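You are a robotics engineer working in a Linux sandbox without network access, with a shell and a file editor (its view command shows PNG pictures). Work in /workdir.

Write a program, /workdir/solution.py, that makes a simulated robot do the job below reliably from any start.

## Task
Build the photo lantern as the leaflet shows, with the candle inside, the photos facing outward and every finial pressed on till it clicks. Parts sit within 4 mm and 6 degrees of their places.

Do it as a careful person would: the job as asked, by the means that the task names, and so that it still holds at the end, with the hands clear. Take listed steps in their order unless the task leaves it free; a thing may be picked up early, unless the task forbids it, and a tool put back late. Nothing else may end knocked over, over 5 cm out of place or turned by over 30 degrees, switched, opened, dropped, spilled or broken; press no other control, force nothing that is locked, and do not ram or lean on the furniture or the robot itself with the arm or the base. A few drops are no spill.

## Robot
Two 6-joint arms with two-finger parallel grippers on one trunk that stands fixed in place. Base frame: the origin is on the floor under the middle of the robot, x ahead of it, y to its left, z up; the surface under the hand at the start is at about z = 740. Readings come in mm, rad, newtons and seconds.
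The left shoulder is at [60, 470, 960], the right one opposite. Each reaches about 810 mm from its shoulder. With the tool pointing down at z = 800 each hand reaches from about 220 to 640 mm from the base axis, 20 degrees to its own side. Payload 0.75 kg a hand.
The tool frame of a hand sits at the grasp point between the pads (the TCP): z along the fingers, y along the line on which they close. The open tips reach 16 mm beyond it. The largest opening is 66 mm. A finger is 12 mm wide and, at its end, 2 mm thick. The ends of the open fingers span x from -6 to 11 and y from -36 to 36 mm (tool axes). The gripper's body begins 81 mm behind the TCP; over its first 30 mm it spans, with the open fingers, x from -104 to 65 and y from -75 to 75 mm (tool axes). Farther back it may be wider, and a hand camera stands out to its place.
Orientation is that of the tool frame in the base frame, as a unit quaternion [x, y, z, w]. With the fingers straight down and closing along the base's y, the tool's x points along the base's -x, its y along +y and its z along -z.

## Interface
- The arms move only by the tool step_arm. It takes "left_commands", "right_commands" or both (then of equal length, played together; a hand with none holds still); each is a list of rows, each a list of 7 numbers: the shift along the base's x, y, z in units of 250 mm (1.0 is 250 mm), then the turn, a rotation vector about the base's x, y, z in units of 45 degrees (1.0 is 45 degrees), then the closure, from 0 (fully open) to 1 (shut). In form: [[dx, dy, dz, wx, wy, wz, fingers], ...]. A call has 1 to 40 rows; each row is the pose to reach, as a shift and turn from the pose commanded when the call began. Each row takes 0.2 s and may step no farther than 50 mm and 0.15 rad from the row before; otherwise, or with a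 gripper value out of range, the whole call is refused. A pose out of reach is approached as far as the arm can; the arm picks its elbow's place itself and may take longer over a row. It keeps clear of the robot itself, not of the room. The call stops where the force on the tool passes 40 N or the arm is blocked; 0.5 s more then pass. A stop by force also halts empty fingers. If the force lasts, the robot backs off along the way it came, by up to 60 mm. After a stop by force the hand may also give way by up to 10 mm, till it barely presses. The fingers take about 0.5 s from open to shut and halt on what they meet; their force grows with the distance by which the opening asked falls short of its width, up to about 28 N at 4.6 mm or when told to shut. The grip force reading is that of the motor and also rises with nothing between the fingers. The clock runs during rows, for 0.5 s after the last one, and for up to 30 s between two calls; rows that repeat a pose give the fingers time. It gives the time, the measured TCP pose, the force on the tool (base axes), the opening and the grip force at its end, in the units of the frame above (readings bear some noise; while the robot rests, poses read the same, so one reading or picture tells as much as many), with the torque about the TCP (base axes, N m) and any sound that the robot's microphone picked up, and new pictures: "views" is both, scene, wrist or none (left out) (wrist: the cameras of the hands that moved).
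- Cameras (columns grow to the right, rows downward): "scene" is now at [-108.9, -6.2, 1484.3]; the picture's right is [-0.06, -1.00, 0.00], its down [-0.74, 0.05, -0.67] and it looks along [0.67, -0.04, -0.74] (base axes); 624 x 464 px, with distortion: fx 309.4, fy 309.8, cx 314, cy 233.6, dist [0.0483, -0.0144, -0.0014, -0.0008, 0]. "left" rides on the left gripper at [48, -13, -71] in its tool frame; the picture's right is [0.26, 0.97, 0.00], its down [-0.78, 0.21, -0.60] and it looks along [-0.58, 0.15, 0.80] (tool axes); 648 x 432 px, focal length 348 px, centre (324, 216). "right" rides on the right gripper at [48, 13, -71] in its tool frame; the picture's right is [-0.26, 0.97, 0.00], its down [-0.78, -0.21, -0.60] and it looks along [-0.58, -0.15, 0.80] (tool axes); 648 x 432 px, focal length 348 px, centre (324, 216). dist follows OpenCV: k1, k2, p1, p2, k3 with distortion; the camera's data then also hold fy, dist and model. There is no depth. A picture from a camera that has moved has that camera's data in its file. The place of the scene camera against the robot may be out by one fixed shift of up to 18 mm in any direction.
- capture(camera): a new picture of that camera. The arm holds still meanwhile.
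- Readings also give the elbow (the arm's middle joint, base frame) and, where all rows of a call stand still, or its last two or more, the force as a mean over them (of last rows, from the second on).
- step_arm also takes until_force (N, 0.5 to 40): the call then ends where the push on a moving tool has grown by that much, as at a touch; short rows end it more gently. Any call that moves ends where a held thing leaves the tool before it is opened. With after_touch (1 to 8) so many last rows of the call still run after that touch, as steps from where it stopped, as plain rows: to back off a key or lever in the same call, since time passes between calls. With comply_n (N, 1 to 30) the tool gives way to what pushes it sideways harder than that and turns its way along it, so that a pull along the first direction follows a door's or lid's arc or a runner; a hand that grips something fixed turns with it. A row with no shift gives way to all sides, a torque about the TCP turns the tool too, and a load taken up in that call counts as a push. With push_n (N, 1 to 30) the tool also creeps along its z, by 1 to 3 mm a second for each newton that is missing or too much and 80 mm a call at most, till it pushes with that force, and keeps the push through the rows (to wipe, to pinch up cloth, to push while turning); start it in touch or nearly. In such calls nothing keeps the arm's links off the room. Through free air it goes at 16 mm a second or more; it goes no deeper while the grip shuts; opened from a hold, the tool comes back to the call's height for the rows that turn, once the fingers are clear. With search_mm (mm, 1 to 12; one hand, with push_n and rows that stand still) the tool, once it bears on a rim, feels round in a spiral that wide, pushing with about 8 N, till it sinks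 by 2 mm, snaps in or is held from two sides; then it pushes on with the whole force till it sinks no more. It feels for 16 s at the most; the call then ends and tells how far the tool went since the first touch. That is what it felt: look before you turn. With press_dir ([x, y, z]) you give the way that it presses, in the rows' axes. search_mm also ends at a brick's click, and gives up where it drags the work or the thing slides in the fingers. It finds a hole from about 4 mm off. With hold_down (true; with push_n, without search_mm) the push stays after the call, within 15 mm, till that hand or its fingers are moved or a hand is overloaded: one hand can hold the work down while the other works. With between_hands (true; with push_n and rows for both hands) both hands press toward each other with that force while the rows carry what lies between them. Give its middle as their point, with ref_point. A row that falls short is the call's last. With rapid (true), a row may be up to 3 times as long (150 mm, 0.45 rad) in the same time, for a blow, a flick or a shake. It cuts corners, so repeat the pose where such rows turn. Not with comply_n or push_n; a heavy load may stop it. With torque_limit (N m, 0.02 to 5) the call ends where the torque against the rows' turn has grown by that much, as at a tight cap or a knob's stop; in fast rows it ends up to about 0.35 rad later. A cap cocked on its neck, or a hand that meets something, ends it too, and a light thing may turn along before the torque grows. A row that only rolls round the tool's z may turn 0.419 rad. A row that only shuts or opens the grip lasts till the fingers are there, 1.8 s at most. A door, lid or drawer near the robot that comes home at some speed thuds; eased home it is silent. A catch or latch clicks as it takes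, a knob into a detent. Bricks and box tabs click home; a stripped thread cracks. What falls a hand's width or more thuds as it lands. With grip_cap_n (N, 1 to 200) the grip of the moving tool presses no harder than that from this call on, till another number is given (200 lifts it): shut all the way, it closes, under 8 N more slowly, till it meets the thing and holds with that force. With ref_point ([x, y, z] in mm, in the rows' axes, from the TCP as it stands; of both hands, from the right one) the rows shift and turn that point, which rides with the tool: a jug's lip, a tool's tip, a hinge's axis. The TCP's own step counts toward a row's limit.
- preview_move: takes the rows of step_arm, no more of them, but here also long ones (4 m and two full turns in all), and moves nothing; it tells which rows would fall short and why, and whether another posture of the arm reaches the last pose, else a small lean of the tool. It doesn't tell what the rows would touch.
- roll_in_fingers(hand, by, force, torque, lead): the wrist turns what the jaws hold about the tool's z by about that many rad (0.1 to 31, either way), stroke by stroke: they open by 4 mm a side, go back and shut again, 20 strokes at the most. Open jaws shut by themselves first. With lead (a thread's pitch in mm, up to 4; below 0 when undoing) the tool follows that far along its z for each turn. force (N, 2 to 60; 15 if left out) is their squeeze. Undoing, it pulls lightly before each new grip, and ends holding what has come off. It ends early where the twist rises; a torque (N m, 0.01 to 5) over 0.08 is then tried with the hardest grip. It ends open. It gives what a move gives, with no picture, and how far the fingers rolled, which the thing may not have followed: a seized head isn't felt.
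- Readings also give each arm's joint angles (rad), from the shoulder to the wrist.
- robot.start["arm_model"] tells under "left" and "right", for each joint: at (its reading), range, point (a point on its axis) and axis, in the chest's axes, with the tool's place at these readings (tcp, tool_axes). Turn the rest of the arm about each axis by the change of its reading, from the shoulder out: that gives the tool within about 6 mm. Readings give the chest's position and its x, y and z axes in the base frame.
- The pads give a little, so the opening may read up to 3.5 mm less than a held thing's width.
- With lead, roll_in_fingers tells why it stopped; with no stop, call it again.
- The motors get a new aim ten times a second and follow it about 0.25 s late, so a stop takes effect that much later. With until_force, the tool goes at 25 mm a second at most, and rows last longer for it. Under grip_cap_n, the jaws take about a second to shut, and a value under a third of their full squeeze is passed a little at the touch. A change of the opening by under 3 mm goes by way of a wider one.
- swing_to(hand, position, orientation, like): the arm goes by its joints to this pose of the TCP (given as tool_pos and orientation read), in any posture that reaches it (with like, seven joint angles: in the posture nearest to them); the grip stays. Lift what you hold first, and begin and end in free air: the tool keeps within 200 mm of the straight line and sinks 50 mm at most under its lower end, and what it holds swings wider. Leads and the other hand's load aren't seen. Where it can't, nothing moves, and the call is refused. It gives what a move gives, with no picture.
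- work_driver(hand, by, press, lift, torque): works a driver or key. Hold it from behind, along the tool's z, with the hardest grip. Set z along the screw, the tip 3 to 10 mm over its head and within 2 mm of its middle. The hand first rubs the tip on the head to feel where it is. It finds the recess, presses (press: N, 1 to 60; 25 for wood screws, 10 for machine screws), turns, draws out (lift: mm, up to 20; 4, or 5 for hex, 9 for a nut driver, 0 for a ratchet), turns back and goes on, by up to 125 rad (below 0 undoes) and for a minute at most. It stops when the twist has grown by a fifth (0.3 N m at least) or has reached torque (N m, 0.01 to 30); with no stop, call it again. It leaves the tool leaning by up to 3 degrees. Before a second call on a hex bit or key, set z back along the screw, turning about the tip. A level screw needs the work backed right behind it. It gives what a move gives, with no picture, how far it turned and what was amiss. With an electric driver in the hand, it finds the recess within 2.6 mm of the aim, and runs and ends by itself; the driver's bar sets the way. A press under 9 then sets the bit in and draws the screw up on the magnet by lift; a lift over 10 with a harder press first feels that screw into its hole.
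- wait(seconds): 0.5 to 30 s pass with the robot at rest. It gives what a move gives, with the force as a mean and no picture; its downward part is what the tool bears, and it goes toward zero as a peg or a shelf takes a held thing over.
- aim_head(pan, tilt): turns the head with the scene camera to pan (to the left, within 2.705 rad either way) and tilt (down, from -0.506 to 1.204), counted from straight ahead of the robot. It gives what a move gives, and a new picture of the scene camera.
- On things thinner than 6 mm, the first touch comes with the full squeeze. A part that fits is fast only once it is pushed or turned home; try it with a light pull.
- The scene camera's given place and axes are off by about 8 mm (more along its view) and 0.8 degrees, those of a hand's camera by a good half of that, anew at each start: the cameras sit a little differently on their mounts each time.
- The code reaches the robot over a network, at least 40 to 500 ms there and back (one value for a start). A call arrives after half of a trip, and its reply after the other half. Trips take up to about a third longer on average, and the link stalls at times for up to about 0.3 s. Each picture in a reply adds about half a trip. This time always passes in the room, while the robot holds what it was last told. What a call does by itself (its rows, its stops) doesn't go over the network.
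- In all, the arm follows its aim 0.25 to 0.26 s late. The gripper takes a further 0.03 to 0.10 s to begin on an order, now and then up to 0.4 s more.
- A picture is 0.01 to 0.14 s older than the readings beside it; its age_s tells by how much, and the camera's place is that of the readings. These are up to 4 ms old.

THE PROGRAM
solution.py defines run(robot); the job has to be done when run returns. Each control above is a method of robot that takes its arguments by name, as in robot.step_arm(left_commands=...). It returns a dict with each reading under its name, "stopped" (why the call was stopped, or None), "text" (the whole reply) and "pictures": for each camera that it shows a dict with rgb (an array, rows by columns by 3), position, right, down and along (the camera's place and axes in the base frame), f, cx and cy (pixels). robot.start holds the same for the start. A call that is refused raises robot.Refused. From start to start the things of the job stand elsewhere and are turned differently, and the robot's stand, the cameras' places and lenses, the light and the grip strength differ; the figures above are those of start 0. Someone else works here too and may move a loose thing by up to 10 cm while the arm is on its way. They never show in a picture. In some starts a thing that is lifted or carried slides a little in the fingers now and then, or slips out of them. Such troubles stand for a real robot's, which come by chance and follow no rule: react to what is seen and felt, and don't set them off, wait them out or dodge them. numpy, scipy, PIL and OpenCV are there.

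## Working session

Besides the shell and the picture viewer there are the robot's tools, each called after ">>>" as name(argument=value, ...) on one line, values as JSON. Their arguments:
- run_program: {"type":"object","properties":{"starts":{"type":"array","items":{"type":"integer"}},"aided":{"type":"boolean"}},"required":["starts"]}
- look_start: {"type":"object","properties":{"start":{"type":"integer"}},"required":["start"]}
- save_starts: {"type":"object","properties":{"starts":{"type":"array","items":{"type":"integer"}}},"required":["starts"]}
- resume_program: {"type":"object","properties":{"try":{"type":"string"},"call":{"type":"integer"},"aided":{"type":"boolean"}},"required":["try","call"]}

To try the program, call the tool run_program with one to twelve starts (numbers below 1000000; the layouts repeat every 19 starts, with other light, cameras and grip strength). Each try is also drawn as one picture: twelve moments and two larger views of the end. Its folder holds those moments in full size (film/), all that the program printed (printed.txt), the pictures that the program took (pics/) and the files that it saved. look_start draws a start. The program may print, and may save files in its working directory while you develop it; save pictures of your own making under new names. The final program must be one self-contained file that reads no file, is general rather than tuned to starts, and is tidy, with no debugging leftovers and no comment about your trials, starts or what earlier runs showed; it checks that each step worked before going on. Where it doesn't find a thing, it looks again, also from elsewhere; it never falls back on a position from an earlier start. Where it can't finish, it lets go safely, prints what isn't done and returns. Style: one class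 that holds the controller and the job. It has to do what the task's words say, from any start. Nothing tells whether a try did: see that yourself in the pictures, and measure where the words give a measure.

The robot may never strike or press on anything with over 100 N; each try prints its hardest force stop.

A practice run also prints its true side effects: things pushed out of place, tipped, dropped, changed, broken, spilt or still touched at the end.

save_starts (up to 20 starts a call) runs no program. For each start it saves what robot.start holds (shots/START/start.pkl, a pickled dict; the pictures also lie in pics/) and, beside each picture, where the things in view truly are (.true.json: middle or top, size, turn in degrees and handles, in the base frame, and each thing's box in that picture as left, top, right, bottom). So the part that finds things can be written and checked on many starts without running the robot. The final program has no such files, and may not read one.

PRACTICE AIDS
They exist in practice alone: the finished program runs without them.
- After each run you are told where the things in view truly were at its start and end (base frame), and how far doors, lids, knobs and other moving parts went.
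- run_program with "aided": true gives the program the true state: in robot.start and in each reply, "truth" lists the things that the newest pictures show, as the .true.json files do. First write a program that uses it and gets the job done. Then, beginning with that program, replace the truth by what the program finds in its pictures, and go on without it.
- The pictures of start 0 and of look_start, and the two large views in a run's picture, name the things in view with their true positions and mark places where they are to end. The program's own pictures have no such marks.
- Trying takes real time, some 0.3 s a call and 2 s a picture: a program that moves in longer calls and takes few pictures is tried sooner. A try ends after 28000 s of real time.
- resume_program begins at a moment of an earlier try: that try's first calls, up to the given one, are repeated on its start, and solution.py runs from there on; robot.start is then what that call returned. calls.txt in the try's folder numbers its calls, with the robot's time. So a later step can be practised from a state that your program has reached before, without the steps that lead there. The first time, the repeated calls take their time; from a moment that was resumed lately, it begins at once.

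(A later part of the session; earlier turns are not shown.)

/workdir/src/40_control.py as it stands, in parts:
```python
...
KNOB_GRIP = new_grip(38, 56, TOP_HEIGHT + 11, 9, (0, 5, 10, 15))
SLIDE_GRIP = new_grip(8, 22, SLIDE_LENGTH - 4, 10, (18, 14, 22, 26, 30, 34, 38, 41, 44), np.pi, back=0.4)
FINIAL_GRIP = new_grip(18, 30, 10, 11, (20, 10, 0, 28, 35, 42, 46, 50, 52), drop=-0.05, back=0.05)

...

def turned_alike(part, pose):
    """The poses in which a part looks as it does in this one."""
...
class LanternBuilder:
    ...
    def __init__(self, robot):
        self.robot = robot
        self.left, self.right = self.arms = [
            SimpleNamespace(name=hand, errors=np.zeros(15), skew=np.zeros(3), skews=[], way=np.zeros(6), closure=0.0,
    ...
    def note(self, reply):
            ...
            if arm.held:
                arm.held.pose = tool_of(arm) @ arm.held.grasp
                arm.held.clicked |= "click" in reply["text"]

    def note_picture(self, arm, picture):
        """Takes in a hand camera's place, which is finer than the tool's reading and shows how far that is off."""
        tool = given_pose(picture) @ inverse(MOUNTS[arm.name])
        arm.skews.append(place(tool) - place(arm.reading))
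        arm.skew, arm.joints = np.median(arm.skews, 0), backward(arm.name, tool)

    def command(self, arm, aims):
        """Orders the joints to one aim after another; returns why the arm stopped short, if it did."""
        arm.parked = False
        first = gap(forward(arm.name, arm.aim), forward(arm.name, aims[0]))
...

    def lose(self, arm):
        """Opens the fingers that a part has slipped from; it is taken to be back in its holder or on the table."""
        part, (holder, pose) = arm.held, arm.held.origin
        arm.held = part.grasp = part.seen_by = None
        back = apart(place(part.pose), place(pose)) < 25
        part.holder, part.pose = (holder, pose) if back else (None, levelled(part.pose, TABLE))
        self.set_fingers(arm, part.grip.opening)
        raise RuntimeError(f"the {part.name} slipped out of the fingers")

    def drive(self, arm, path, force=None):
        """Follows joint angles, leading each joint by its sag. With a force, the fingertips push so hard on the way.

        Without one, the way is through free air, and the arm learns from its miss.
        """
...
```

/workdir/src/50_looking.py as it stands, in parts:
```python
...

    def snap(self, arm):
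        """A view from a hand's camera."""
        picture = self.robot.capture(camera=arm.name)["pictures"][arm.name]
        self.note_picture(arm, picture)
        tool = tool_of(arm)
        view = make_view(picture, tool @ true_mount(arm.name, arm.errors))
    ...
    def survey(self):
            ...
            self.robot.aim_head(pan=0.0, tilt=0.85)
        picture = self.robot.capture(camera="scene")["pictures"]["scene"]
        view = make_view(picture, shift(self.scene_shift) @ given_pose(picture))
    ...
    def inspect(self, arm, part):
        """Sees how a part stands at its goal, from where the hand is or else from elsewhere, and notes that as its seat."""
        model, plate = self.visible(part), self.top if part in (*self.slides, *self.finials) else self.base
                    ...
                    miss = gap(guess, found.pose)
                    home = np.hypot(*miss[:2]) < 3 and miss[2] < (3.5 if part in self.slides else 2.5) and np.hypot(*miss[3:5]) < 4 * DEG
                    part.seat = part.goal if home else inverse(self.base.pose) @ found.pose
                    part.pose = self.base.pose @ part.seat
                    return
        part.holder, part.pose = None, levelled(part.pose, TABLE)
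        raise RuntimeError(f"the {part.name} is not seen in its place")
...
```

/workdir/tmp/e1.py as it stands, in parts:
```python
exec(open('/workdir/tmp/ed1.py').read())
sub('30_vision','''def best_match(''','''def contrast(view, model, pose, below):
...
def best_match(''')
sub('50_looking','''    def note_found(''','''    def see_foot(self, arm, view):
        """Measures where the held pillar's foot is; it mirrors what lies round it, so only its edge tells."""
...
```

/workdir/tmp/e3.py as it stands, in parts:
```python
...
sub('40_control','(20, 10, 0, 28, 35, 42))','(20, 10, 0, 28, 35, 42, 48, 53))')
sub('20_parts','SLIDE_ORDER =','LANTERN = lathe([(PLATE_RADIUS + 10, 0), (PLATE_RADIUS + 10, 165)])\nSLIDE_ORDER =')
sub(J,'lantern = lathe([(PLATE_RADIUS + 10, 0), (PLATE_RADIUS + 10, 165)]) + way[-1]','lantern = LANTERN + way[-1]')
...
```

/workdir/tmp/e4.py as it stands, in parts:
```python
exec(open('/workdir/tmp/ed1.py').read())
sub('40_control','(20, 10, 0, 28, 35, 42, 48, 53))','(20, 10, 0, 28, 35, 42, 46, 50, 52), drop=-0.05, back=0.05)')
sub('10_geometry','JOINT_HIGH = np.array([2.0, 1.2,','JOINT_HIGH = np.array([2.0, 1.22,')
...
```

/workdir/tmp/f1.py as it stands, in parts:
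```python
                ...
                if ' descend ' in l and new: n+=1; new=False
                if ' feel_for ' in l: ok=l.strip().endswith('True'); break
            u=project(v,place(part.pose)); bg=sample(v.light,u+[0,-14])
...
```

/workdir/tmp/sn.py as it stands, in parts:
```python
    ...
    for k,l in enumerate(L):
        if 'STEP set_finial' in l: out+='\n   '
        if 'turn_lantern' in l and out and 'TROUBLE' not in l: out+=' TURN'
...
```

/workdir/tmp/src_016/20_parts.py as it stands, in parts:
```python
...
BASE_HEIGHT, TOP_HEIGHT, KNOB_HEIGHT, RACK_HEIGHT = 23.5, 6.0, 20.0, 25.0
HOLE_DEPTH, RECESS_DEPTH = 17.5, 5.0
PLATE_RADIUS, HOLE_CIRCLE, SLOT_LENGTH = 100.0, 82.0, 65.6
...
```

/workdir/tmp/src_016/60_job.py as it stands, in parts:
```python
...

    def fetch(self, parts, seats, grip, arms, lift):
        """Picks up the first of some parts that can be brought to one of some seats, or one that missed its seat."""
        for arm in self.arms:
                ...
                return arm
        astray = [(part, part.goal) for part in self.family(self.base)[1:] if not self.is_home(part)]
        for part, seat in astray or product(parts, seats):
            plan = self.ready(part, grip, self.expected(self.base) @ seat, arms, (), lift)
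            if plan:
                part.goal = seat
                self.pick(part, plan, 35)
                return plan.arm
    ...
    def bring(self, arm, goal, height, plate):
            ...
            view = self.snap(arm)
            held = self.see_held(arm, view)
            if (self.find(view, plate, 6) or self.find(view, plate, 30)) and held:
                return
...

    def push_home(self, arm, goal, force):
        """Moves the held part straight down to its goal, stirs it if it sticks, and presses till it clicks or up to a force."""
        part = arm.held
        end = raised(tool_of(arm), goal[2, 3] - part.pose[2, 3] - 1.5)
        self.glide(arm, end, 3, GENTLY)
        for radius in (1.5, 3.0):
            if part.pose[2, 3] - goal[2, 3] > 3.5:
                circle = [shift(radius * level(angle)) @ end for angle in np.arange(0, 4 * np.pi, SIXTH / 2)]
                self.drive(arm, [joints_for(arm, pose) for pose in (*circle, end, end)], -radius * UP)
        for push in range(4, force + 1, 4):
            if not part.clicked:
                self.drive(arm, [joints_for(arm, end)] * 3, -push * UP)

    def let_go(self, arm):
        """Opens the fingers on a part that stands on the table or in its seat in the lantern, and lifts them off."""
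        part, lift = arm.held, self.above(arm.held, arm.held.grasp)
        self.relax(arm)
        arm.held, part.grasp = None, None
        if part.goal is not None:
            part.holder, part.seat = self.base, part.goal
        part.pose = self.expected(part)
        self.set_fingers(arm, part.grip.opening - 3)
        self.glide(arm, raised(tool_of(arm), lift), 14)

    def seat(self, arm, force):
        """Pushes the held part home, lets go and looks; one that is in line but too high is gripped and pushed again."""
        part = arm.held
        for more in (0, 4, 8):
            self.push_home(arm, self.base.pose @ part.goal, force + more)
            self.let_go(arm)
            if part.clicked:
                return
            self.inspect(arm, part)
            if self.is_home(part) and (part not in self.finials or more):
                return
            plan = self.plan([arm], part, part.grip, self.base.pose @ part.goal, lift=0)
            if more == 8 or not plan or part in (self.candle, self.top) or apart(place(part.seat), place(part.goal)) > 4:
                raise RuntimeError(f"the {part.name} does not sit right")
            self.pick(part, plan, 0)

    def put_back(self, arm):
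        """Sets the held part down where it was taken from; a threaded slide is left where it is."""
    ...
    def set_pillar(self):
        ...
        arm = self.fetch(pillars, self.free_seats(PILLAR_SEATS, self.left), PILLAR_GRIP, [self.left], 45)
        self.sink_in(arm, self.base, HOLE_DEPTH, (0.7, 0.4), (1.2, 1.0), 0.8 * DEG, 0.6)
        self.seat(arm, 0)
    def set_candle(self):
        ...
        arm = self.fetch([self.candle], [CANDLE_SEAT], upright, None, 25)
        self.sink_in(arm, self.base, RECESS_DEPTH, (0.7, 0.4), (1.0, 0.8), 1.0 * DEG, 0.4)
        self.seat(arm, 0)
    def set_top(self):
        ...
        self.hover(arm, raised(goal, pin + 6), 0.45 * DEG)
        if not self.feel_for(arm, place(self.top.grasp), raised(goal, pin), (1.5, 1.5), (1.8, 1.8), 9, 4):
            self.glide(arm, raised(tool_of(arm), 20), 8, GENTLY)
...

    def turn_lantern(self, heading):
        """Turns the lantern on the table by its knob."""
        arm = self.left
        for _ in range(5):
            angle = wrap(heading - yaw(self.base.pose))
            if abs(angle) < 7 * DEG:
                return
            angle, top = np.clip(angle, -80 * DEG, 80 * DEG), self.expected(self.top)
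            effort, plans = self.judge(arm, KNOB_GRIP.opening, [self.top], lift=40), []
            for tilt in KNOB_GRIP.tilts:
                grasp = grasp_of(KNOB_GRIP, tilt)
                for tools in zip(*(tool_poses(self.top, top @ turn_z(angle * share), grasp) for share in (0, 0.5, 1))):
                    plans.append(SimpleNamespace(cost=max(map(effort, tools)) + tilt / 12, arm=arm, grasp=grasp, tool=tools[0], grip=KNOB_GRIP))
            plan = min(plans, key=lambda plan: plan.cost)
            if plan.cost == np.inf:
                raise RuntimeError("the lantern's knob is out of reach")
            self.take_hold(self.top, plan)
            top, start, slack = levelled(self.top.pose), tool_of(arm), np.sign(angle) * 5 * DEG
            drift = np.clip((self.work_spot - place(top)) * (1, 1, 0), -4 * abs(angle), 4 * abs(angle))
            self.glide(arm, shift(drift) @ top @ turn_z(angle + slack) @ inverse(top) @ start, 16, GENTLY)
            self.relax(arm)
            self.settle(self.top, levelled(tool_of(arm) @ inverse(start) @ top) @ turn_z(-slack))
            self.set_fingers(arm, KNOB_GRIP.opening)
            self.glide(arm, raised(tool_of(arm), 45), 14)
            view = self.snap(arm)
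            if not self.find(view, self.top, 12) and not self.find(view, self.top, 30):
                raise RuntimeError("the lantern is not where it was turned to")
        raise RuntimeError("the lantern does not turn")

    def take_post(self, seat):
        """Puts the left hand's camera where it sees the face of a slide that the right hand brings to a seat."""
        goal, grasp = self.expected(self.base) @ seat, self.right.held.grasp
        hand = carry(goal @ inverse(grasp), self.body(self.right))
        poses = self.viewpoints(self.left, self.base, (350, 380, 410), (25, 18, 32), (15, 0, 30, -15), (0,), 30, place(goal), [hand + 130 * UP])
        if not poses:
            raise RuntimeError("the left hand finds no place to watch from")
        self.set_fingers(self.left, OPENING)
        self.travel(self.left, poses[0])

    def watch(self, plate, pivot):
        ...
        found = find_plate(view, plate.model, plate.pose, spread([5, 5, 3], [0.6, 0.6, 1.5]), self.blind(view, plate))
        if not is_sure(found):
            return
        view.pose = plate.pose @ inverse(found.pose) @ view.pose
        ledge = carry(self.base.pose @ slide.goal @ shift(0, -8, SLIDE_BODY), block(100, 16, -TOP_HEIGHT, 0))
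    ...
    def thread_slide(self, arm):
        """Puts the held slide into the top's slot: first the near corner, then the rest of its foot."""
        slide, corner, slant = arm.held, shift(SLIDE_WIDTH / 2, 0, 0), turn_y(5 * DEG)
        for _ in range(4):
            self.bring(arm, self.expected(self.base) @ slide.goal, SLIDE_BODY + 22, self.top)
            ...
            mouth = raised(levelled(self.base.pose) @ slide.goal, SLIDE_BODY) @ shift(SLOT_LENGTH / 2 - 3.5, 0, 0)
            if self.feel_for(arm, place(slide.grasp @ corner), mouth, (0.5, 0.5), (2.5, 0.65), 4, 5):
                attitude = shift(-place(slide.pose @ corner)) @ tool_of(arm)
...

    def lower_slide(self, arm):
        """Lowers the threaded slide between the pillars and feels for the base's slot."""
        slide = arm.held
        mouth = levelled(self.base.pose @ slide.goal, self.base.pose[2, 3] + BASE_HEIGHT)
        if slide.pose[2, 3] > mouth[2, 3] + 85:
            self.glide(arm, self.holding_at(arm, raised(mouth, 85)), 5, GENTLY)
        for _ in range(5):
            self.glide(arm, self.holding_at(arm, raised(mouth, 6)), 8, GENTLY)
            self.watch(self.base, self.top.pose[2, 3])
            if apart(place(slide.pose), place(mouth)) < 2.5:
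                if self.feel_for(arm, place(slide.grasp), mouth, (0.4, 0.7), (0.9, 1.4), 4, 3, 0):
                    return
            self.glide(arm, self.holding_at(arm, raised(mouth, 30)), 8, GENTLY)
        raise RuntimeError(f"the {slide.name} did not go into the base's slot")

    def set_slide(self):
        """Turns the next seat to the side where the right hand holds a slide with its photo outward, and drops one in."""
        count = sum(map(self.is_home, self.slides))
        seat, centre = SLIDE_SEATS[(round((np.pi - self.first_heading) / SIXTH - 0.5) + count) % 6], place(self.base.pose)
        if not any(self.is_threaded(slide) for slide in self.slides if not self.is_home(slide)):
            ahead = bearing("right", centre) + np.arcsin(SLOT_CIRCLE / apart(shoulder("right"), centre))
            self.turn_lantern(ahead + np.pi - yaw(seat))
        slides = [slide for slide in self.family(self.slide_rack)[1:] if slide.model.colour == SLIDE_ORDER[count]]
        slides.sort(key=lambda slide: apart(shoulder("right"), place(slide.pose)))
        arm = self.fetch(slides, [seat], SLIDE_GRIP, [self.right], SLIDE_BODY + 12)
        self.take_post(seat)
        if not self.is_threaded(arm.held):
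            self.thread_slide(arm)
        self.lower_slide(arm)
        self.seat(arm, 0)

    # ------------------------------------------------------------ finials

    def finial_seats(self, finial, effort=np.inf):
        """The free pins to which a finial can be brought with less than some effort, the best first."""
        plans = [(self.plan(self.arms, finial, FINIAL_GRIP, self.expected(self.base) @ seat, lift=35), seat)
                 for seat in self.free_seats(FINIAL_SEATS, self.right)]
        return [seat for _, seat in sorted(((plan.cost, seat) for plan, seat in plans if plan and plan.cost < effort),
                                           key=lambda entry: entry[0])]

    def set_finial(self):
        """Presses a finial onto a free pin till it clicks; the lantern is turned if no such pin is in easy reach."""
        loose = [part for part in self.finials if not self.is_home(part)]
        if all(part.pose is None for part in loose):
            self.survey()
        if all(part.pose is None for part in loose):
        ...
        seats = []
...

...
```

View /workdir/tmp/a.png

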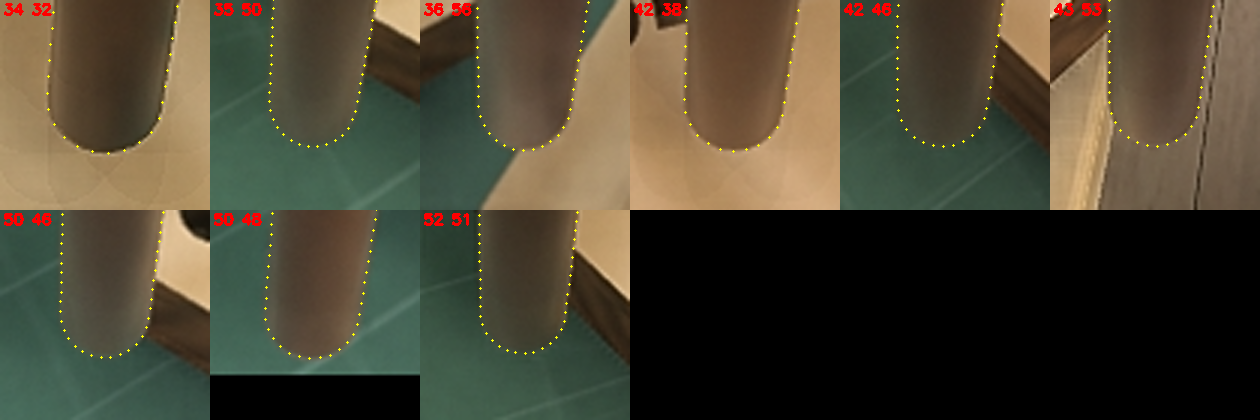

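```bash
cd /workdir && cat > tmp/e2.py <<'E'
exec(open('/workdir/tmp/ed1.py').read())
# grips, sounds
sub('40_control','''SLIDE_GRIP = new_grip(8, 22, SLIDE_LENGTH - 4, 10, (18, 14, 22, 26, 30, 34, 38, 41, 44), np.pi, back=0.4)
''','''SLIDE_GRIP = new_grip(8, 22, SLIDE_LENGTH - 6, 1, (18, 14, 22, 26, 30, 34, 38, 41, 44), np.pi, drop=0.1)
TAB_GRIP = new_grip(8, 22, SLIDE_LENGTH - 4, 10, SLIDE_GRIP.tilts, np.pi, back=0.4)
''')
sub('40_control','''def turned_alike(''','''SPOTS = np.stack(np.meshgrid(*[np.arange(-8, 8.1, 0.2)] * 2), -1)


def odds(*doubt):
    """How likely a hole is to lie at each of the spots round where it is expected."""
    distance = ((SPOTS / doubt) ** 2).sum(2)
    return np.exp(-distance / 2) + 0.02 * np.exp(-distance / 12.5)


def turned_alike(''')
sub('40_control','''        self.robot = robot
''','''        self.robot, self.snapped = robot, 0
''')
sub('40_control','''                arm.held.pose = tool_of(arm) @ arm.held.grasp
                arm.held.clicked |= "click" in reply["text"]
''','''                arm.held.pose = tool_of(arm) @ arm.held.grasp
        self.listen(reply)

    def listen(self, reply):
        """Counts the finials that are fast: one snaps as it clicks on, and pops as it comes loose."""
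        heard = str(reply.get("heard"))
        clicks = heard.count("snap") + heard.count("click")
        self.snapped += clicks - heard.count("pop")
        for arm in self.arms:
            if arm.held and clicks:
                arm.held.clicked = True
''')
setdef('40_control','lose','''
    def lose(self, arm):
        """Opens the fingers that a part has slipped from; it is taken to be where it came from, at its goal or on the table."""
        part, (holder, pose) = arm.held, arm.held.origin
        arm.held = part.grasp = part.seen_by = None
        if part.goal is not None and apart(place(part.pose), place(self.base.pose @ part.goal)) < 15:
            part.holder, part.seat = self.base, part.goal.copy()
        elif apart(place(part.pose), place(pose)) < 25:
            part.holder, part.pose = holder, pose
        part.pose = self.expected(part)
        self.set_fingers(arm, part.grip.opening)
        raise RuntimeError(f"the {part.name} slipped out of the fingers")
''')
setdef('40_control','feel_for','''
    def stir(self, arm, pose, radius):
        """Moves the tool in small circles about a pose while it presses lightly, to free what sticks."""
        circle = [shift(radius * level(angle)) @ pose for angle in np.arange(0, 4 * np.pi, SIXTH / 2)]
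        self.drive(arm, [joints_for(arm, step) for step in (*circle, pose, pose)], -radius * UP)

    def feel_for(self, arm, point, mouth, chance, catch, depth, sure, taps, swing=0.012):
        """Taps by a depth where a hole most likely is, till a point of the tool sinks in by sure.

        A tap finds the hole from as far as catch, along mouth's x and y; one that fails lowers the chance there.
        """
        for _ in range(taps):
            gain = cv2.GaussianBlur(chance, (0, 0), catch[0] / 0.3, sigmaY=catch[1] / 0.3)
            spot = SPOTS.reshape(-1, 2)[gain.argmax()]
            for least in (0.7, 0.7, 0.6, 0.45, 0.3, 0.0):
                landing = carry(inverse(mouth), self.land(arm, point, carry(mouth, (*spot, 2.5)), swing))
                if gain.flat[np.linalg.norm(SPOTS - landing[:2], axis=2).argmin()] >= least * gain.max():
                    break
            sunk_by = -carry(inverse(mouth), self.descend(arm, point, landing[2] + depth))[2]
            if 0.2 * depth < sunk_by < sure:
                sunk_by = -carry(inverse(mouth), self.descend(arm, point, depth))[2]
            if 0.4 * depth < sunk_by < sure:
                self.stir(arm, shift(carry(mouth, (0, 0, -sure - 3)) - carry(tool_of(arm), point)) @ tool_of(arm), 1.5)
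                sunk_by = -carry(inverse(mouth) @ tool_of(arm), point)[2]
            if sunk_by >= sure:
                return True
            chance *= 1 - 0.8 * np.exp(-(((SPOTS - landing[:2]) / catch) ** 2).sum(2) ** 2)
        return False
''')
sub('50_looking','''        picture = self.robot.capture(camera=arm.name)["pictures"][arm.name]
        self.note_picture(arm, picture)
''','''        picture = self.capture(arm.name)
        self.note_picture(arm, picture)
''')
sub('50_looking','''    def snap(self, arm):''','''    def capture(self, camera):
        reply = self.robot.capture(camera=camera)
        self.listen(reply)
        return reply["pictures"][camera]

    def snap(self, arm):''')
sub('50_looking','''self.robot.capture(camera="scene")["pictures"]["scene"]''','''self.capture("scene")''')
sub('50_looking','''miss[2] < (3.5 if part in self.slides else 2.5)''','''miss[2] < (4.2 if part in self.slides else 2.8)''')
sub('50_looking','''                    part.pose = self.base.pose @ part.seat
                    return
''','''                    part.pose = self.base.pose @ part.seat
                    return miss[2]
''')
sub('50_looking','''        """Sees how a part stands at its goal, from where the hand is or else from elsewhere, and notes that as its seat."""''',
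'''        """Sees how a part stands at its goal, from where the hand is or from elsewhere; returns by how much it is too high."""''')
# job
sub('60_job','''            held = self.see_held(arm, view)
''','''            held = self.see_held(arm, view) and (part not in self.pillars or self.see_foot(arm, view))
''')
setdef('60_job','sink_in','''
    def sink_in(self, arm, plate, depth, doubt, catch, angle, taps):
        """Brings the held part upright over its seat and feels for the way in, which begins depth above the seat.

        Taps that miss can swivel the part in the fingers, so it is measured anew after a few of them.
        """
        part, chance = arm.held, odds(*doubt)
        for _ in range(9 // taps):
            self.bring(arm, self.expected(self.base) @ part.goal, depth + 20, plate)
            self.hover(arm, raised(levelled(self.base.pose) @ part.goal, depth + 8), angle)
            self.find(self.snap(arm), plate, 6)
            mouth = shift(carry(self.base.pose @ part.goal, depth * UP)) @ turn_z(yaw(tool_of(arm)))
            if self.feel_for(arm, place(part.grasp), mouth, chance, catch, 5, min(depth / 2, 5), taps):
                return
            self.glide(arm, raised(tool_of(arm), 15), 8, GENTLY)
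        raise RuntimeError(f"the {part.name} did not go in")
''')
setdef('60_job','push_home','''
    def push_home(self, arm, goal, force):
        """Moves the held part straight down to its goal, stirs it if it sticks, and presses till it clicks or up to a force."""
        part = arm.held
        end = raised(tool_of(arm), goal[2, 3] - part.pose[2, 3] - 1.5)
        self.glide(arm, end, 3, GENTLY)
        for radius in (1.5, 3.0):
            if part.pose[2, 3] - goal[2, 3] > 3.5 and not part.clicked:
                self.stir(arm, end, radius)
        for push in range(2, force + 1, 2):
            if not part.clicked:
                self.drive(arm, [joints_for(arm, end)] * 3, -push * UP)

    def make_sure(self, arm):
        """Checks that the held pillar stands upright in its hole, so that it can be let go."""
        pillar, goal, view = arm.held, self.base.pose @ arm.held.goal, self.snap(arm)
        view.hidden = cover(view, [carry(goal, lathe([(14, 0), (14, HOLE_DEPTH + 8)]))], 0)
        if self.see_held(arm, view):
            miss = gap(goal, pillar.pose)
            if np.hypot(*miss[3:5]) > 8 * DEG or miss[2] > HOLE_DEPTH - 5:
                self.glide(arm, raised(tool_of(arm), 30), 8, GENTLY)
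                raise RuntimeError(f"the {pillar.name} is not in its hole")
''')
setdef('60_job','seat','''
    def seat(self, arm, force):
        """Pushes the held part home, lets go and looks; one that is in line but too high is gripped and pushed again."""
        part = arm.held
        for more in (0, 4, 8):
            self.push_home(arm, self.base.pose @ part.goal, force + more)
            if part in self.pillars:
                self.make_sure(arm)
            self.let_go(arm)
            self.inspect(arm, part)
            if self.is_home(part):
                return
            plan = self.plan([arm], part, part.grip, self.base.pose @ part.goal, lift=0)
            if more == 8 or not plan or part not in (*self.pillars, *self.finials) or apart(place(part.seat), place(part.goal)) > 4:
                raise RuntimeError(f"the {part.name} does not sit right")
            self.pick(part, plan, 0)
''')
sub('60_job','''self.sink_in(arm, self.base, HOLE_DEPTH, (0.7, 0.4), (1.2, 1.0), 0.8 * DEG, 0.6)''','''self.sink_in(arm, self.base, HOLE_DEPTH, (0.7, 0.4), (1.2, 1.0), 0.8 * DEG, 1)''')
sub('60_job','''self.sink_in(arm, self.base, RECESS_DEPTH, (0.7, 0.4), (1.0, 0.8), 1.0 * DEG, 0.4)''','''self.sink_in(arm, self.base, RECESS_DEPTH, (0.7, 0.4), (1.0, 0.8), 1.0 * DEG, 2)''')
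sub('60_job','''raised(goal, pin), (1.5, 1.5), (1.8, 1.8), 9, 4):''','''raised(goal, pin), odds(1.5, 1.5), (1.8, 1.8), 9, 4.5, 4):''')
sub('60_job','''mouth, (0.5, 0.5), (2.5, 0.65), 4, 5):''','''mouth, chance, (2.5, 0.65), 4, 2, 3):''')
sub('60_job','''        slide, corner, slant = arm.held, shift(SLIDE_WIDTH / 2, 0, 0), turn_y(5 * DEG)
        for _ in range(4):''','''        slide, corner, slant, chance = arm.held, shift(SLIDE_WIDTH / 2, 0, 0), turn_y(5 * DEG), odds(0.5, 0.5)
        for _ in range(5):''')
setdef('60_job','turn_lantern','''
    def turn_lantern(self, heading):
        """Turns the lantern on the table by its knob, bearing down on it so that the top is not lifted."""
        arm = self.left
        for _ in range(5):
            angle = wrap(heading - yaw(self.base.pose))
            if abs(angle) < 7 * DEG:
                return
            if self.top.seen_by is None:
                self.locate(arm, self.top)
            angle, top = np.clip(angle, -80 * DEG, 80 * DEG), self.expected(self.top)
            effort, plans = self.judge(arm, KNOB_GRIP.opening, [self.top], lift=40), []
            for tilt in KNOB_GRIP.tilts:
                grasp = grasp_of(KNOB_GRIP, tilt)
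                for tools in zip(*(tool_poses(self.top, top @ turn_z(angle * share), grasp) for share in (0, 0.5, 1))):
                    cost = max(map(effort, tools)) + tilt / 12
                    plans.append(SimpleNamespace(cost=cost, arm=arm, grasp=grasp, tool=tools[0], grip=KNOB_GRIP))
            plan = min(plans, key=lambda plan: plan.cost)
            if plan.cost == np.inf:
                raise RuntimeError("the lantern's knob is out of reach")
            self.take_hold(self.top, plan)
            top, start, slack = levelled(self.top.pose), tool_of(arm), np.sign(angle) * 5 * DEG
            drift = np.clip((self.work_spot - place(top)) * (1, 1, 0), -4 * abs(angle), 4 * abs(angle))
            self.glide(arm, shift(drift) @ top @ turn_z(angle + slack) @ inverse(top) @ start, 16, -2.5 * UP)
            self.relax(arm)
            self.settle(self.top, levelled(tool_of(arm) @ inverse(start) @ top) @ turn_z(-slack))
            self.set_fingers(arm, KNOB_GRIP.opening)
            self.glide(arm, raised(tool_of(arm), 45), 14)
            if not self.find(self.snap(arm), self.top, 12):
                self.locate(arm, self.top)
        raise RuntimeError("the lantern does not turn")

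    def turn_back(self):
        """Turns the lantern to how it stood at first, and sees that the slides still sit right."""
        self.turn_lantern(self.first_heading)
        for slide in self.slides:
            self.inspect(self.left, slide)
''')
sub('60_job','''        if not is_sure(found):
            return
        view.pose = plate.pose''','''        if found.share < 0.65 or found.count < 25:
            return
        view.pose = plate.pose''')
setdef('60_job','lower_slide','''
    def lower_slide(self, arm):
        """Lowers the threaded slide between the pillars till its foot is just over the base's slot; returns that pose."""
        slide = arm.held
        mouth = levelled(self.base.pose @ slide.goal, self.base.pose[2, 3] + BASE_HEIGHT)
        if slide.pose[2, 3] > mouth[2, 3] + 85:
            self.glide(arm, self.holding_at(arm, raised(mouth, 85)), 5, GENTLY)
        self.glide(arm, self.holding_at(arm, raised(mouth, self.shortfall(arm) + 5)), 8, GENTLY)
        self.watch(self.base, self.top.pose[2, 3])
        return mouth

    def shortfall(self, arm):
        """How high over the base the held slide's foot must stay, for the fingertips to keep off the top."""
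        tips = carry(inverse(arm.held.grasp), finger(arm.opening, 1))[:, 2].min()
        return max(1.0, SLIDE_BODY - SLOT_DEPTH - tips + 2)

    def drop_slide(self, arm):
        """Lets the slide go just over the base's slot, as the fingers that reach down over its tab can't follow it."""
        slide, mouth = arm.held, self.lower_slide(arm)
        for slack in (0.4, 0.5, 0.6, 0.8, 1.0, 1.2):
            miss = carry(inverse(mouth), self.land(arm, place(slide.grasp), place(mouth) + self.shortfall(arm) * UP, 0))
            if abs(miss[0]) < 1.3 * slack and abs(miss[1]) < 1.3 * slack:
                break
        self.let_go(arm)
        self.inspect(arm, slide)

    def guide_slide(self, arm):
        """Feels for the base's slot with a slide that is held by the end of its tab, and seats it."""
        slide, chance = arm.held, odds(0.4, 0.7)
        for _ in range(5):
            mouth = self.lower_slide(arm)
            if self.feel_for(arm, place(slide.grasp), mouth, chance, (0.9, 1.4), 4, 2, 3, 0):
                return self.seat(arm, 0)
            self.glide(arm, self.holding_at(arm, raised(mouth, 20)), 8, GENTLY)
        raise RuntimeError(f"the {slide.name} did not go into the base's slot")
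''')
setdef('60_job','set_slide','''
    def set_slide(self):
        """Turns the next seat to the side where the right hand holds a slide with its photo outward, and drops one in.

        A slide that stands in the lantern but not in the base's slot is taken again, and guided in.
        """
        arm, centre = self.right, place(self.base.pose)
        count = sum(map(self.is_home, self.slides))
        astray = [slide for slide in self.slides if slide is arm.held or (slide.holder is self.base and not self.is_home(slide))]
        seat = astray[0].goal if astray else SLIDE_SEATS[(round((np.pi - self.first_heading) / SIXTH - 0.5) + count) % 6]
        if not self.is_threaded(arm.held):
            ahead = bearing("right", centre) + np.arcsin(SLOT_CIRCLE / apart(shoulder("right"), centre))
            self.turn_lantern(ahead + np.pi - yaw(seat))
        slides = [slide for slide in self.family(self.slide_rack)[1:] if slide.model.colour == SLIDE_ORDER[count]]
        slides.sort(key=lambda slide: apart(shoulder("right"), place(slide.pose)))
        if astray:
            self.fetch(astray[:1], [seat], TAB_GRIP, [arm], 25, 6)
        else:
            self.fetch(slides, [seat], SLIDE_GRIP, [arm], SLIDE_BODY + 12)
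        self.take_post(seat)
        if not self.is_threaded(arm.held):
            self.thread_slide(arm)
        if arm.held.grip is SLIDE_GRIP:
            self.drop_slide(arm)
        else:
            self.guide_slide(arm)
''')
sub('60_job','''    def fetch(self, parts, seats, grip, arms, lift):
        """Picks up the first of some parts that can be brought to one of some seats, or one that missed its seat."""''','''    def fetch(self, parts, seats, grip, arms, room, lift=35):
        """Picks up one of some parts that can be brought to one of some seats, with room to rise over it.

        One that has missed its seat comes first.
        """''')
sub('60_job','''        astray = [(part, part.goal) for part in self.family(self.base)[1:] if not self.is_home(part)]
        for part, seat in astray or product(parts, seats):
            plan = self.ready(part, grip, self.expected(self.base) @ seat, arms, (), lift)
            if plan:
                part.goal = seat
                self.pick(part, plan, 35)''','''        astray = [(part, part.goal) for part in self.family(self.base)[1:] if not self.is_home(part)]
        for part, seat in astray or product(parts, seats):
            plan = self.ready(part, grip, self.expected(self.base) @ seat, arms, (), room)
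            if plan:
                part.goal = seat
                self.pick(part, plan, lift)''')
sub('20_parts','HOLE_DEPTH, RECESS_DEPTH = 17.5, 5.0','HOLE_DEPTH, RECESS_DEPTH, SLOT_DEPTH = 17.5, 5.0, 6.7')
setdef('60_job','finial_seats','''
    def next_finial(self, loose):
        """The finial and the free pin to go on with, and the effort: the pins hardest to reach come first."""
        def remoteness(seat):
            return min(apart(shoulder(arm.name), place(self.base.pose @ seat)) for arm in self.arms)

        options = []
        for seat in sorted(self.free_seats(FINIAL_SEATS, self.right), key=remoteness, reverse=True):
            plans = [self.plan(self.arms, finial, FINIAL_GRIP, self.expected(self.base) @ seat, lift=35) for finial in loose]
            options += [(plan.cost if plan else np.inf, finial, seat) for plan, finial in zip(plans, loose)]
            if min(option[0] for option in options) < 5.5:
                break
        return min(options, key=lambda option: option[0])
''')
setdef('60_job','set_finial','''
    def set_finial(self):
        """Presses a finial onto a free pin till it clicks; one that stands far off is first brought nearer."""
        loose = [part for part in self.finials if not self.is_home(part)]
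        if any(part.pose is None for part in loose):
            self.survey()
        if all(part.pose is None for part in loose):
            self.search(loose[0])
        loose, seat = [part for part in loose if part.pose is not None], None
        if all(part.grasp is None and part.holder is None for part in loose):
            effort, finial, seat = self.next_finial(loose)
            if effort > 5.5 and not finial.spot:
                self.put_aside(finial, FINIAL_GRIP, [LANTERN + place(self.base.pose)])
                finial.spot += 1
                return
            loose = [finial]
        arm = self.fetch(loose, [seat], FINIAL_GRIP, None, 35)
        self.sink_in(arm, self.top, PILLAR_LENGTH - PILLAR_SHOULDER - TOP_HEIGHT, (0.8, 0.8), (1.8, 1.8), 1.2 * DEG, 3)
        self.seat(arm, 10)

    def fasten_finial(self):
        """Presses the finials that stand highest on their pins again, one by one, till one of them clicks."""
        count, heights = self.snapped, []
        for finial in self.finials:
            plan = self.plan(self.arms, finial, FINIAL_GRIP, finial.pose, lift=0)
            if plan:
                self.make_way(plan.arm)
                self.travel(plan.arm, raised(plan.tool, 40))
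                heights.append((self.inspect(plan.arm, finial), finial, plan))
        for force in (10, 16):
            for _, finial, plan in sorted(heights, key=lambda entry: -entry[0]):
                if not self.is_home(finial) or self.snapped > count:
                    return
                self.pick(finial, plan, 0)
                self.seat(plan.arm, force)
        if self.snapped <= count:
            raise RuntimeError("no finial clicks")
''')
sub('60_job','''            if arm.held and arm.held.goal is None:
                self.put_back(arm)
        if not self.is_threaded(self.right.held):
            self.survey()
            for part in self.parts:
                part.seen_by = None
''','''            if arm.held and arm.held.goal is None:
                self.put_back(arm)
        if self.is_threaded(self.right.held):
            return
        self.survey()
        for part in self.parts:
            part.seen_by = None
        for part in self.family(self.base)[1:]:
            if not self.is_home(part):
                arm = min(self.arms, key=lambda arm: apart(shoulder(arm.name), place(part.pose)))
                self.locate(arm, self.top if self.is_home(self.top) else self.base)
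                self.inspect(arm, part)
''')
sub('60_job','''        turned = self.first_heading is not None and abs(wrap(yaw(self.base.pose) - self.first_heading)) > 7 * DEG
''','''        turned = self.first_heading is not None and abs(wrap(yaw(self.base.pose) - self.first_heading)) > 7 * DEG
        loose = 6 - astray(*self.finials) - self.snapped
''')
sub('60_job','''                 (astray(*self.finials), f"{astray(*self.finials)} of the finials", self.set_finial),
                 (turned, "turning the lantern back", lambda: self.turn_lantern(self.first_heading))]''','''                 (turned and astray(*self.finials) == 6, "turning the lantern back", self.turn_back),
                 (astray(*self.finials), f"{astray(*self.finials)} of the finials", self.set_finial),
                 (loose > 0, f"clicking {loose} of the finials on", self.fasten_finial)]''')
E
python3 tmp/e2.py && cat mk.sh && cat tmp/mock.py
```

```text
#!/bin/bash
cd /workdir; cat src/*.py > solution.py; for f in "$@"; do cat dev/$f.py >> solution.py; done; python3 -m py_compile solution.py && wc -l solution.py
import sys,pickle,os,copy
os.chdir('/tmp'); src=open('/workdir/solution.py').read(); exec(compile(src,'/workdir/solution.py','exec'))
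class Mock:
    class Refused(Exception): pass
    def __init__(s,n):
        s.start=pickle.load(open(f'/workdir/shots/{n}/start.pkl','rb')); s.o=dict(s.start); s.b=None; s.rows=0
        s.cmd={}
    def aim_head(s,**k): return dict(s.o)
    def capture(s,camera): return dict(s.start)
    def step_arm(s,**k):
        for arm in s.b.arms:
            rows=k.get(arm.name+'_commands')
            if not rows: continue
            rows=np.array(rows); st=np.diff(np.r_[np.zeros((1,6)),rows[:,:6]*np.repeat([250,45*DEG],3)],axis=0); s.rows+=len(rows)+2.5
            T0=forward(arm.name,arm.aim); P=[T0]+[nudged(T0,r[:6]*np.repeat([250,45*DEG],3)) for r in rows]
            g=np.array([gap(a,b) for a,b in zip(P,P[1:])])
            if np.linalg.norm(g[:,:3],axis=1).max()>50 or np.linalg.norm(g[:,3:],axis=1).max()>.15: print('ROW TOO LONG',_g(g[np.linalg.norm(g[:,:3],axis=1).argmax()]),[f.name for f in traceback.extract_stack()[-12:] if f.name!='g'])
            for T in P:
                a=backward(arm.name,T); w,f=sag(arm.joints); e=a-w-arm.joints; q=arm.joints+np.sign(e)*np.maximum(np.abs(e)-f,0)
                for _ in range(2): w,f=sag(q); e=a-w-arm.joints; q=arm.joints+np.sign(e)*np.maximum(np.abs(e)-f,0)
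                arm.joints=q
            if q[2]<.4 or q[4]<.15: print('LIMIT',q,[f.name for f in traceback.extract_stack()[-12:] if f.name!='g'])
            T=shift(-arm.skew)@forward(arm.name,q); s.o[arm.name+'_tool_pos']=place(T); s.o[arm.name+'_orientation']=Rotation.from_matrix(T[:3,:3]).as_quat()
            s.o[arm.name+'_opening']=max(66*(1-rows[-1,6]),s.w if rows[-1,6]==1 else 0)
        s.o['text']='click' if any(a.held in s.b.finials for a in s.b.arms) else ''; s.o['clock']=s.rows*.2
        return dict(s.o)
L=LanternBuilder
def snap(self,arm): return SimpleNamespace(hand=arm.name)
def find(self,view,part,span): self.settle(part,self.expected(part),view.hand); return True
def sight(self,arm,plate): self.sightings.append(SimpleNamespace(hand=arm.name,joints=arm.joints)); plate.seen_by=arm.name
_th=L.take_hold
def take_hold(self,part,plan): M.w=plan.grip.width; return _th(self,part,plan)
def search(self,part):
    if part.pose is None: print('SEARCH',part.name); self.settle(part,shift(place((self.pillar_rack if part is self.candle else self.slide_rack).pose)+(105,0 if part is self.candle else 60*int(part.name[-1])-330,0)))
_sv=L.survey
def survey(self):
    if self.mat is None:
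        _sv(self); import json
        T=json.load(open(f'/workdir/shots/{n}/pics/000_scene.true.json'))['things']
        if self.slide_rack.pose is None: self.settle(self.slide_rack,shift(*np.mean([t['centre'] for t in T if 'slide' in t['name']],0)[:2],740)@turn_z(-np.pi/2))
        o=(np.array([t['centre'] for t in T if 'base' in t['name']][0])-place(self.base.pose))*(1,1,0); self.mat+=o
        for p in self.parts:
            if p.pose is not None and not p.holder: self.settle(p,shift(o)@p.pose)
        _log('mat near edge',self.mat[:,0].min(),[round(inside(self.mat,(400,50)))])
L.snap,L.find,L.sight,L.take_hold,L.search,L.survey=snap,find,sight,take_hold,search,survey; L.see_held=lambda *a:True; L.watch=lambda *a:None; L.inspect=lambda *a:0
for n in map(int,sys.argv[1:]):
    M=Mock(n); _D.f=open(f'/workdir/tmp/mock{n}.txt','w'); _D.calls=0; t0=time.time(); b=M.b=_D.b=L(_R(M))
    try: b.build(); print(n,'ok',end=' ')
    except Exception: print(n,traceback.format_exc(limit=-2))
    print('calls',_D.calls,'sim %.0f s'%(M.rows*.2),'cpu %.0f'%(time.time()-t0),place(b.base.pose),[round(apart(shoulder(h),place(b.base.pose))) for h in SIDE],flush=True)
    if os.environ.get('WHY'):
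        arm=b.right; seat=min(SLIDE_SEATS,key=lambda s:abs(wrap(yaw(b.base.pose@s)-np.pi-bearing('right',place(b.base.pose))-.12)))
        for part in [p for p in b.slides if p.holder is b.slide_rack]:
            print(part.name,part.model.colour,place(part.pose))
            for tilt in sorted(SLIDE_GRIP.tilts):
                g=grasp_of(SLIDE_GRIP,tilt); out=[]
                for pose,m,l in ((b.expected(part),3,25),(b.expected(b.base)@seat,1,SLIDE_BODY+12))[:2 if part is b.slides[1] else 1]:
                    T=pose@inverse(g); q=joints_for(arm,T); out+=[q,reachable(arm,q),'q3up %.2f'%joints_for(arm,raised(T,l))[2],'room %.1f'%headroom(b.ground(m,[part]),carry(T,b.body(arm,22)))]
                print('  ',tilt,*out)
    if os.environ.get('WHYF'):
        for p in b.finials: print(p.name,place(p.pose),p.holder is not None)
        for arm in b.arms:
          for k,seat in enumerate(FINIAL_SEATS):
            pose=b.expected(b.base)@seat; ef=b.judge(arm,30,b.finials,(),(1,8),35)
            print(arm.name,k,'D %.0f'%apart(shoulder(arm.name),place(pose)),'dir %.0f'%(wrap(yaw(b.base.pose)+k*SIXTH-bearing(arm.name,place(pose)))/DEG),any(p.seat is seat for p in b.finials),np.array([b.easiest(ef,b.finials[0],pose,grasp_of(FINIAL_GRIP,t))[0] for t in sorted(FINIAL_GRIP.tilts)]))
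    if os.environ.get('WHYP'):
        for p in b.parts:
            if not p.holder and p.pose is not None: print(p.name,place(p.pose),'yaw %.0f'%(yaw(p.pose)/DEG))
        p=[f for f in b.finials if not f.holder and f.pose is not None]; p=max(p,key=lambda p:p.pose[1,3]); print(p.name)
        arm=b.right
        for t in sorted(FINIAL_GRIP.tilts):
            g=grasp_of(FINIAL_GRIP,t); o=[]
            for T in tool_poses(p,b.expected(p),g)[::2]:
                q=joints_for(arm,T); o.append('%s%.0f'%('' if reachable(arm,q) else 'r',headroom(b.ground(3,[p]),carry(T,b.body(arm,30)))))
            print(t,o)
        for t in (42,45,48,50,53,56,60):
            T=min(tool_poses(p,b.expected(p),grasp_of(FINIAL_GRIP,t)),key=lambda T:abs(joints_for(arm,T)[3])+abs(joints_for(arm,T)[5])); W=carry(T,b.body(arm,30))
            print(t,(joints_for(arm,T)*100).round(),(joints_for(arm,raised(T,25))*100).round(),headroom(b.ground(3,[p]),W),b.body(arm,30)[W[:,2].argmin()])
```

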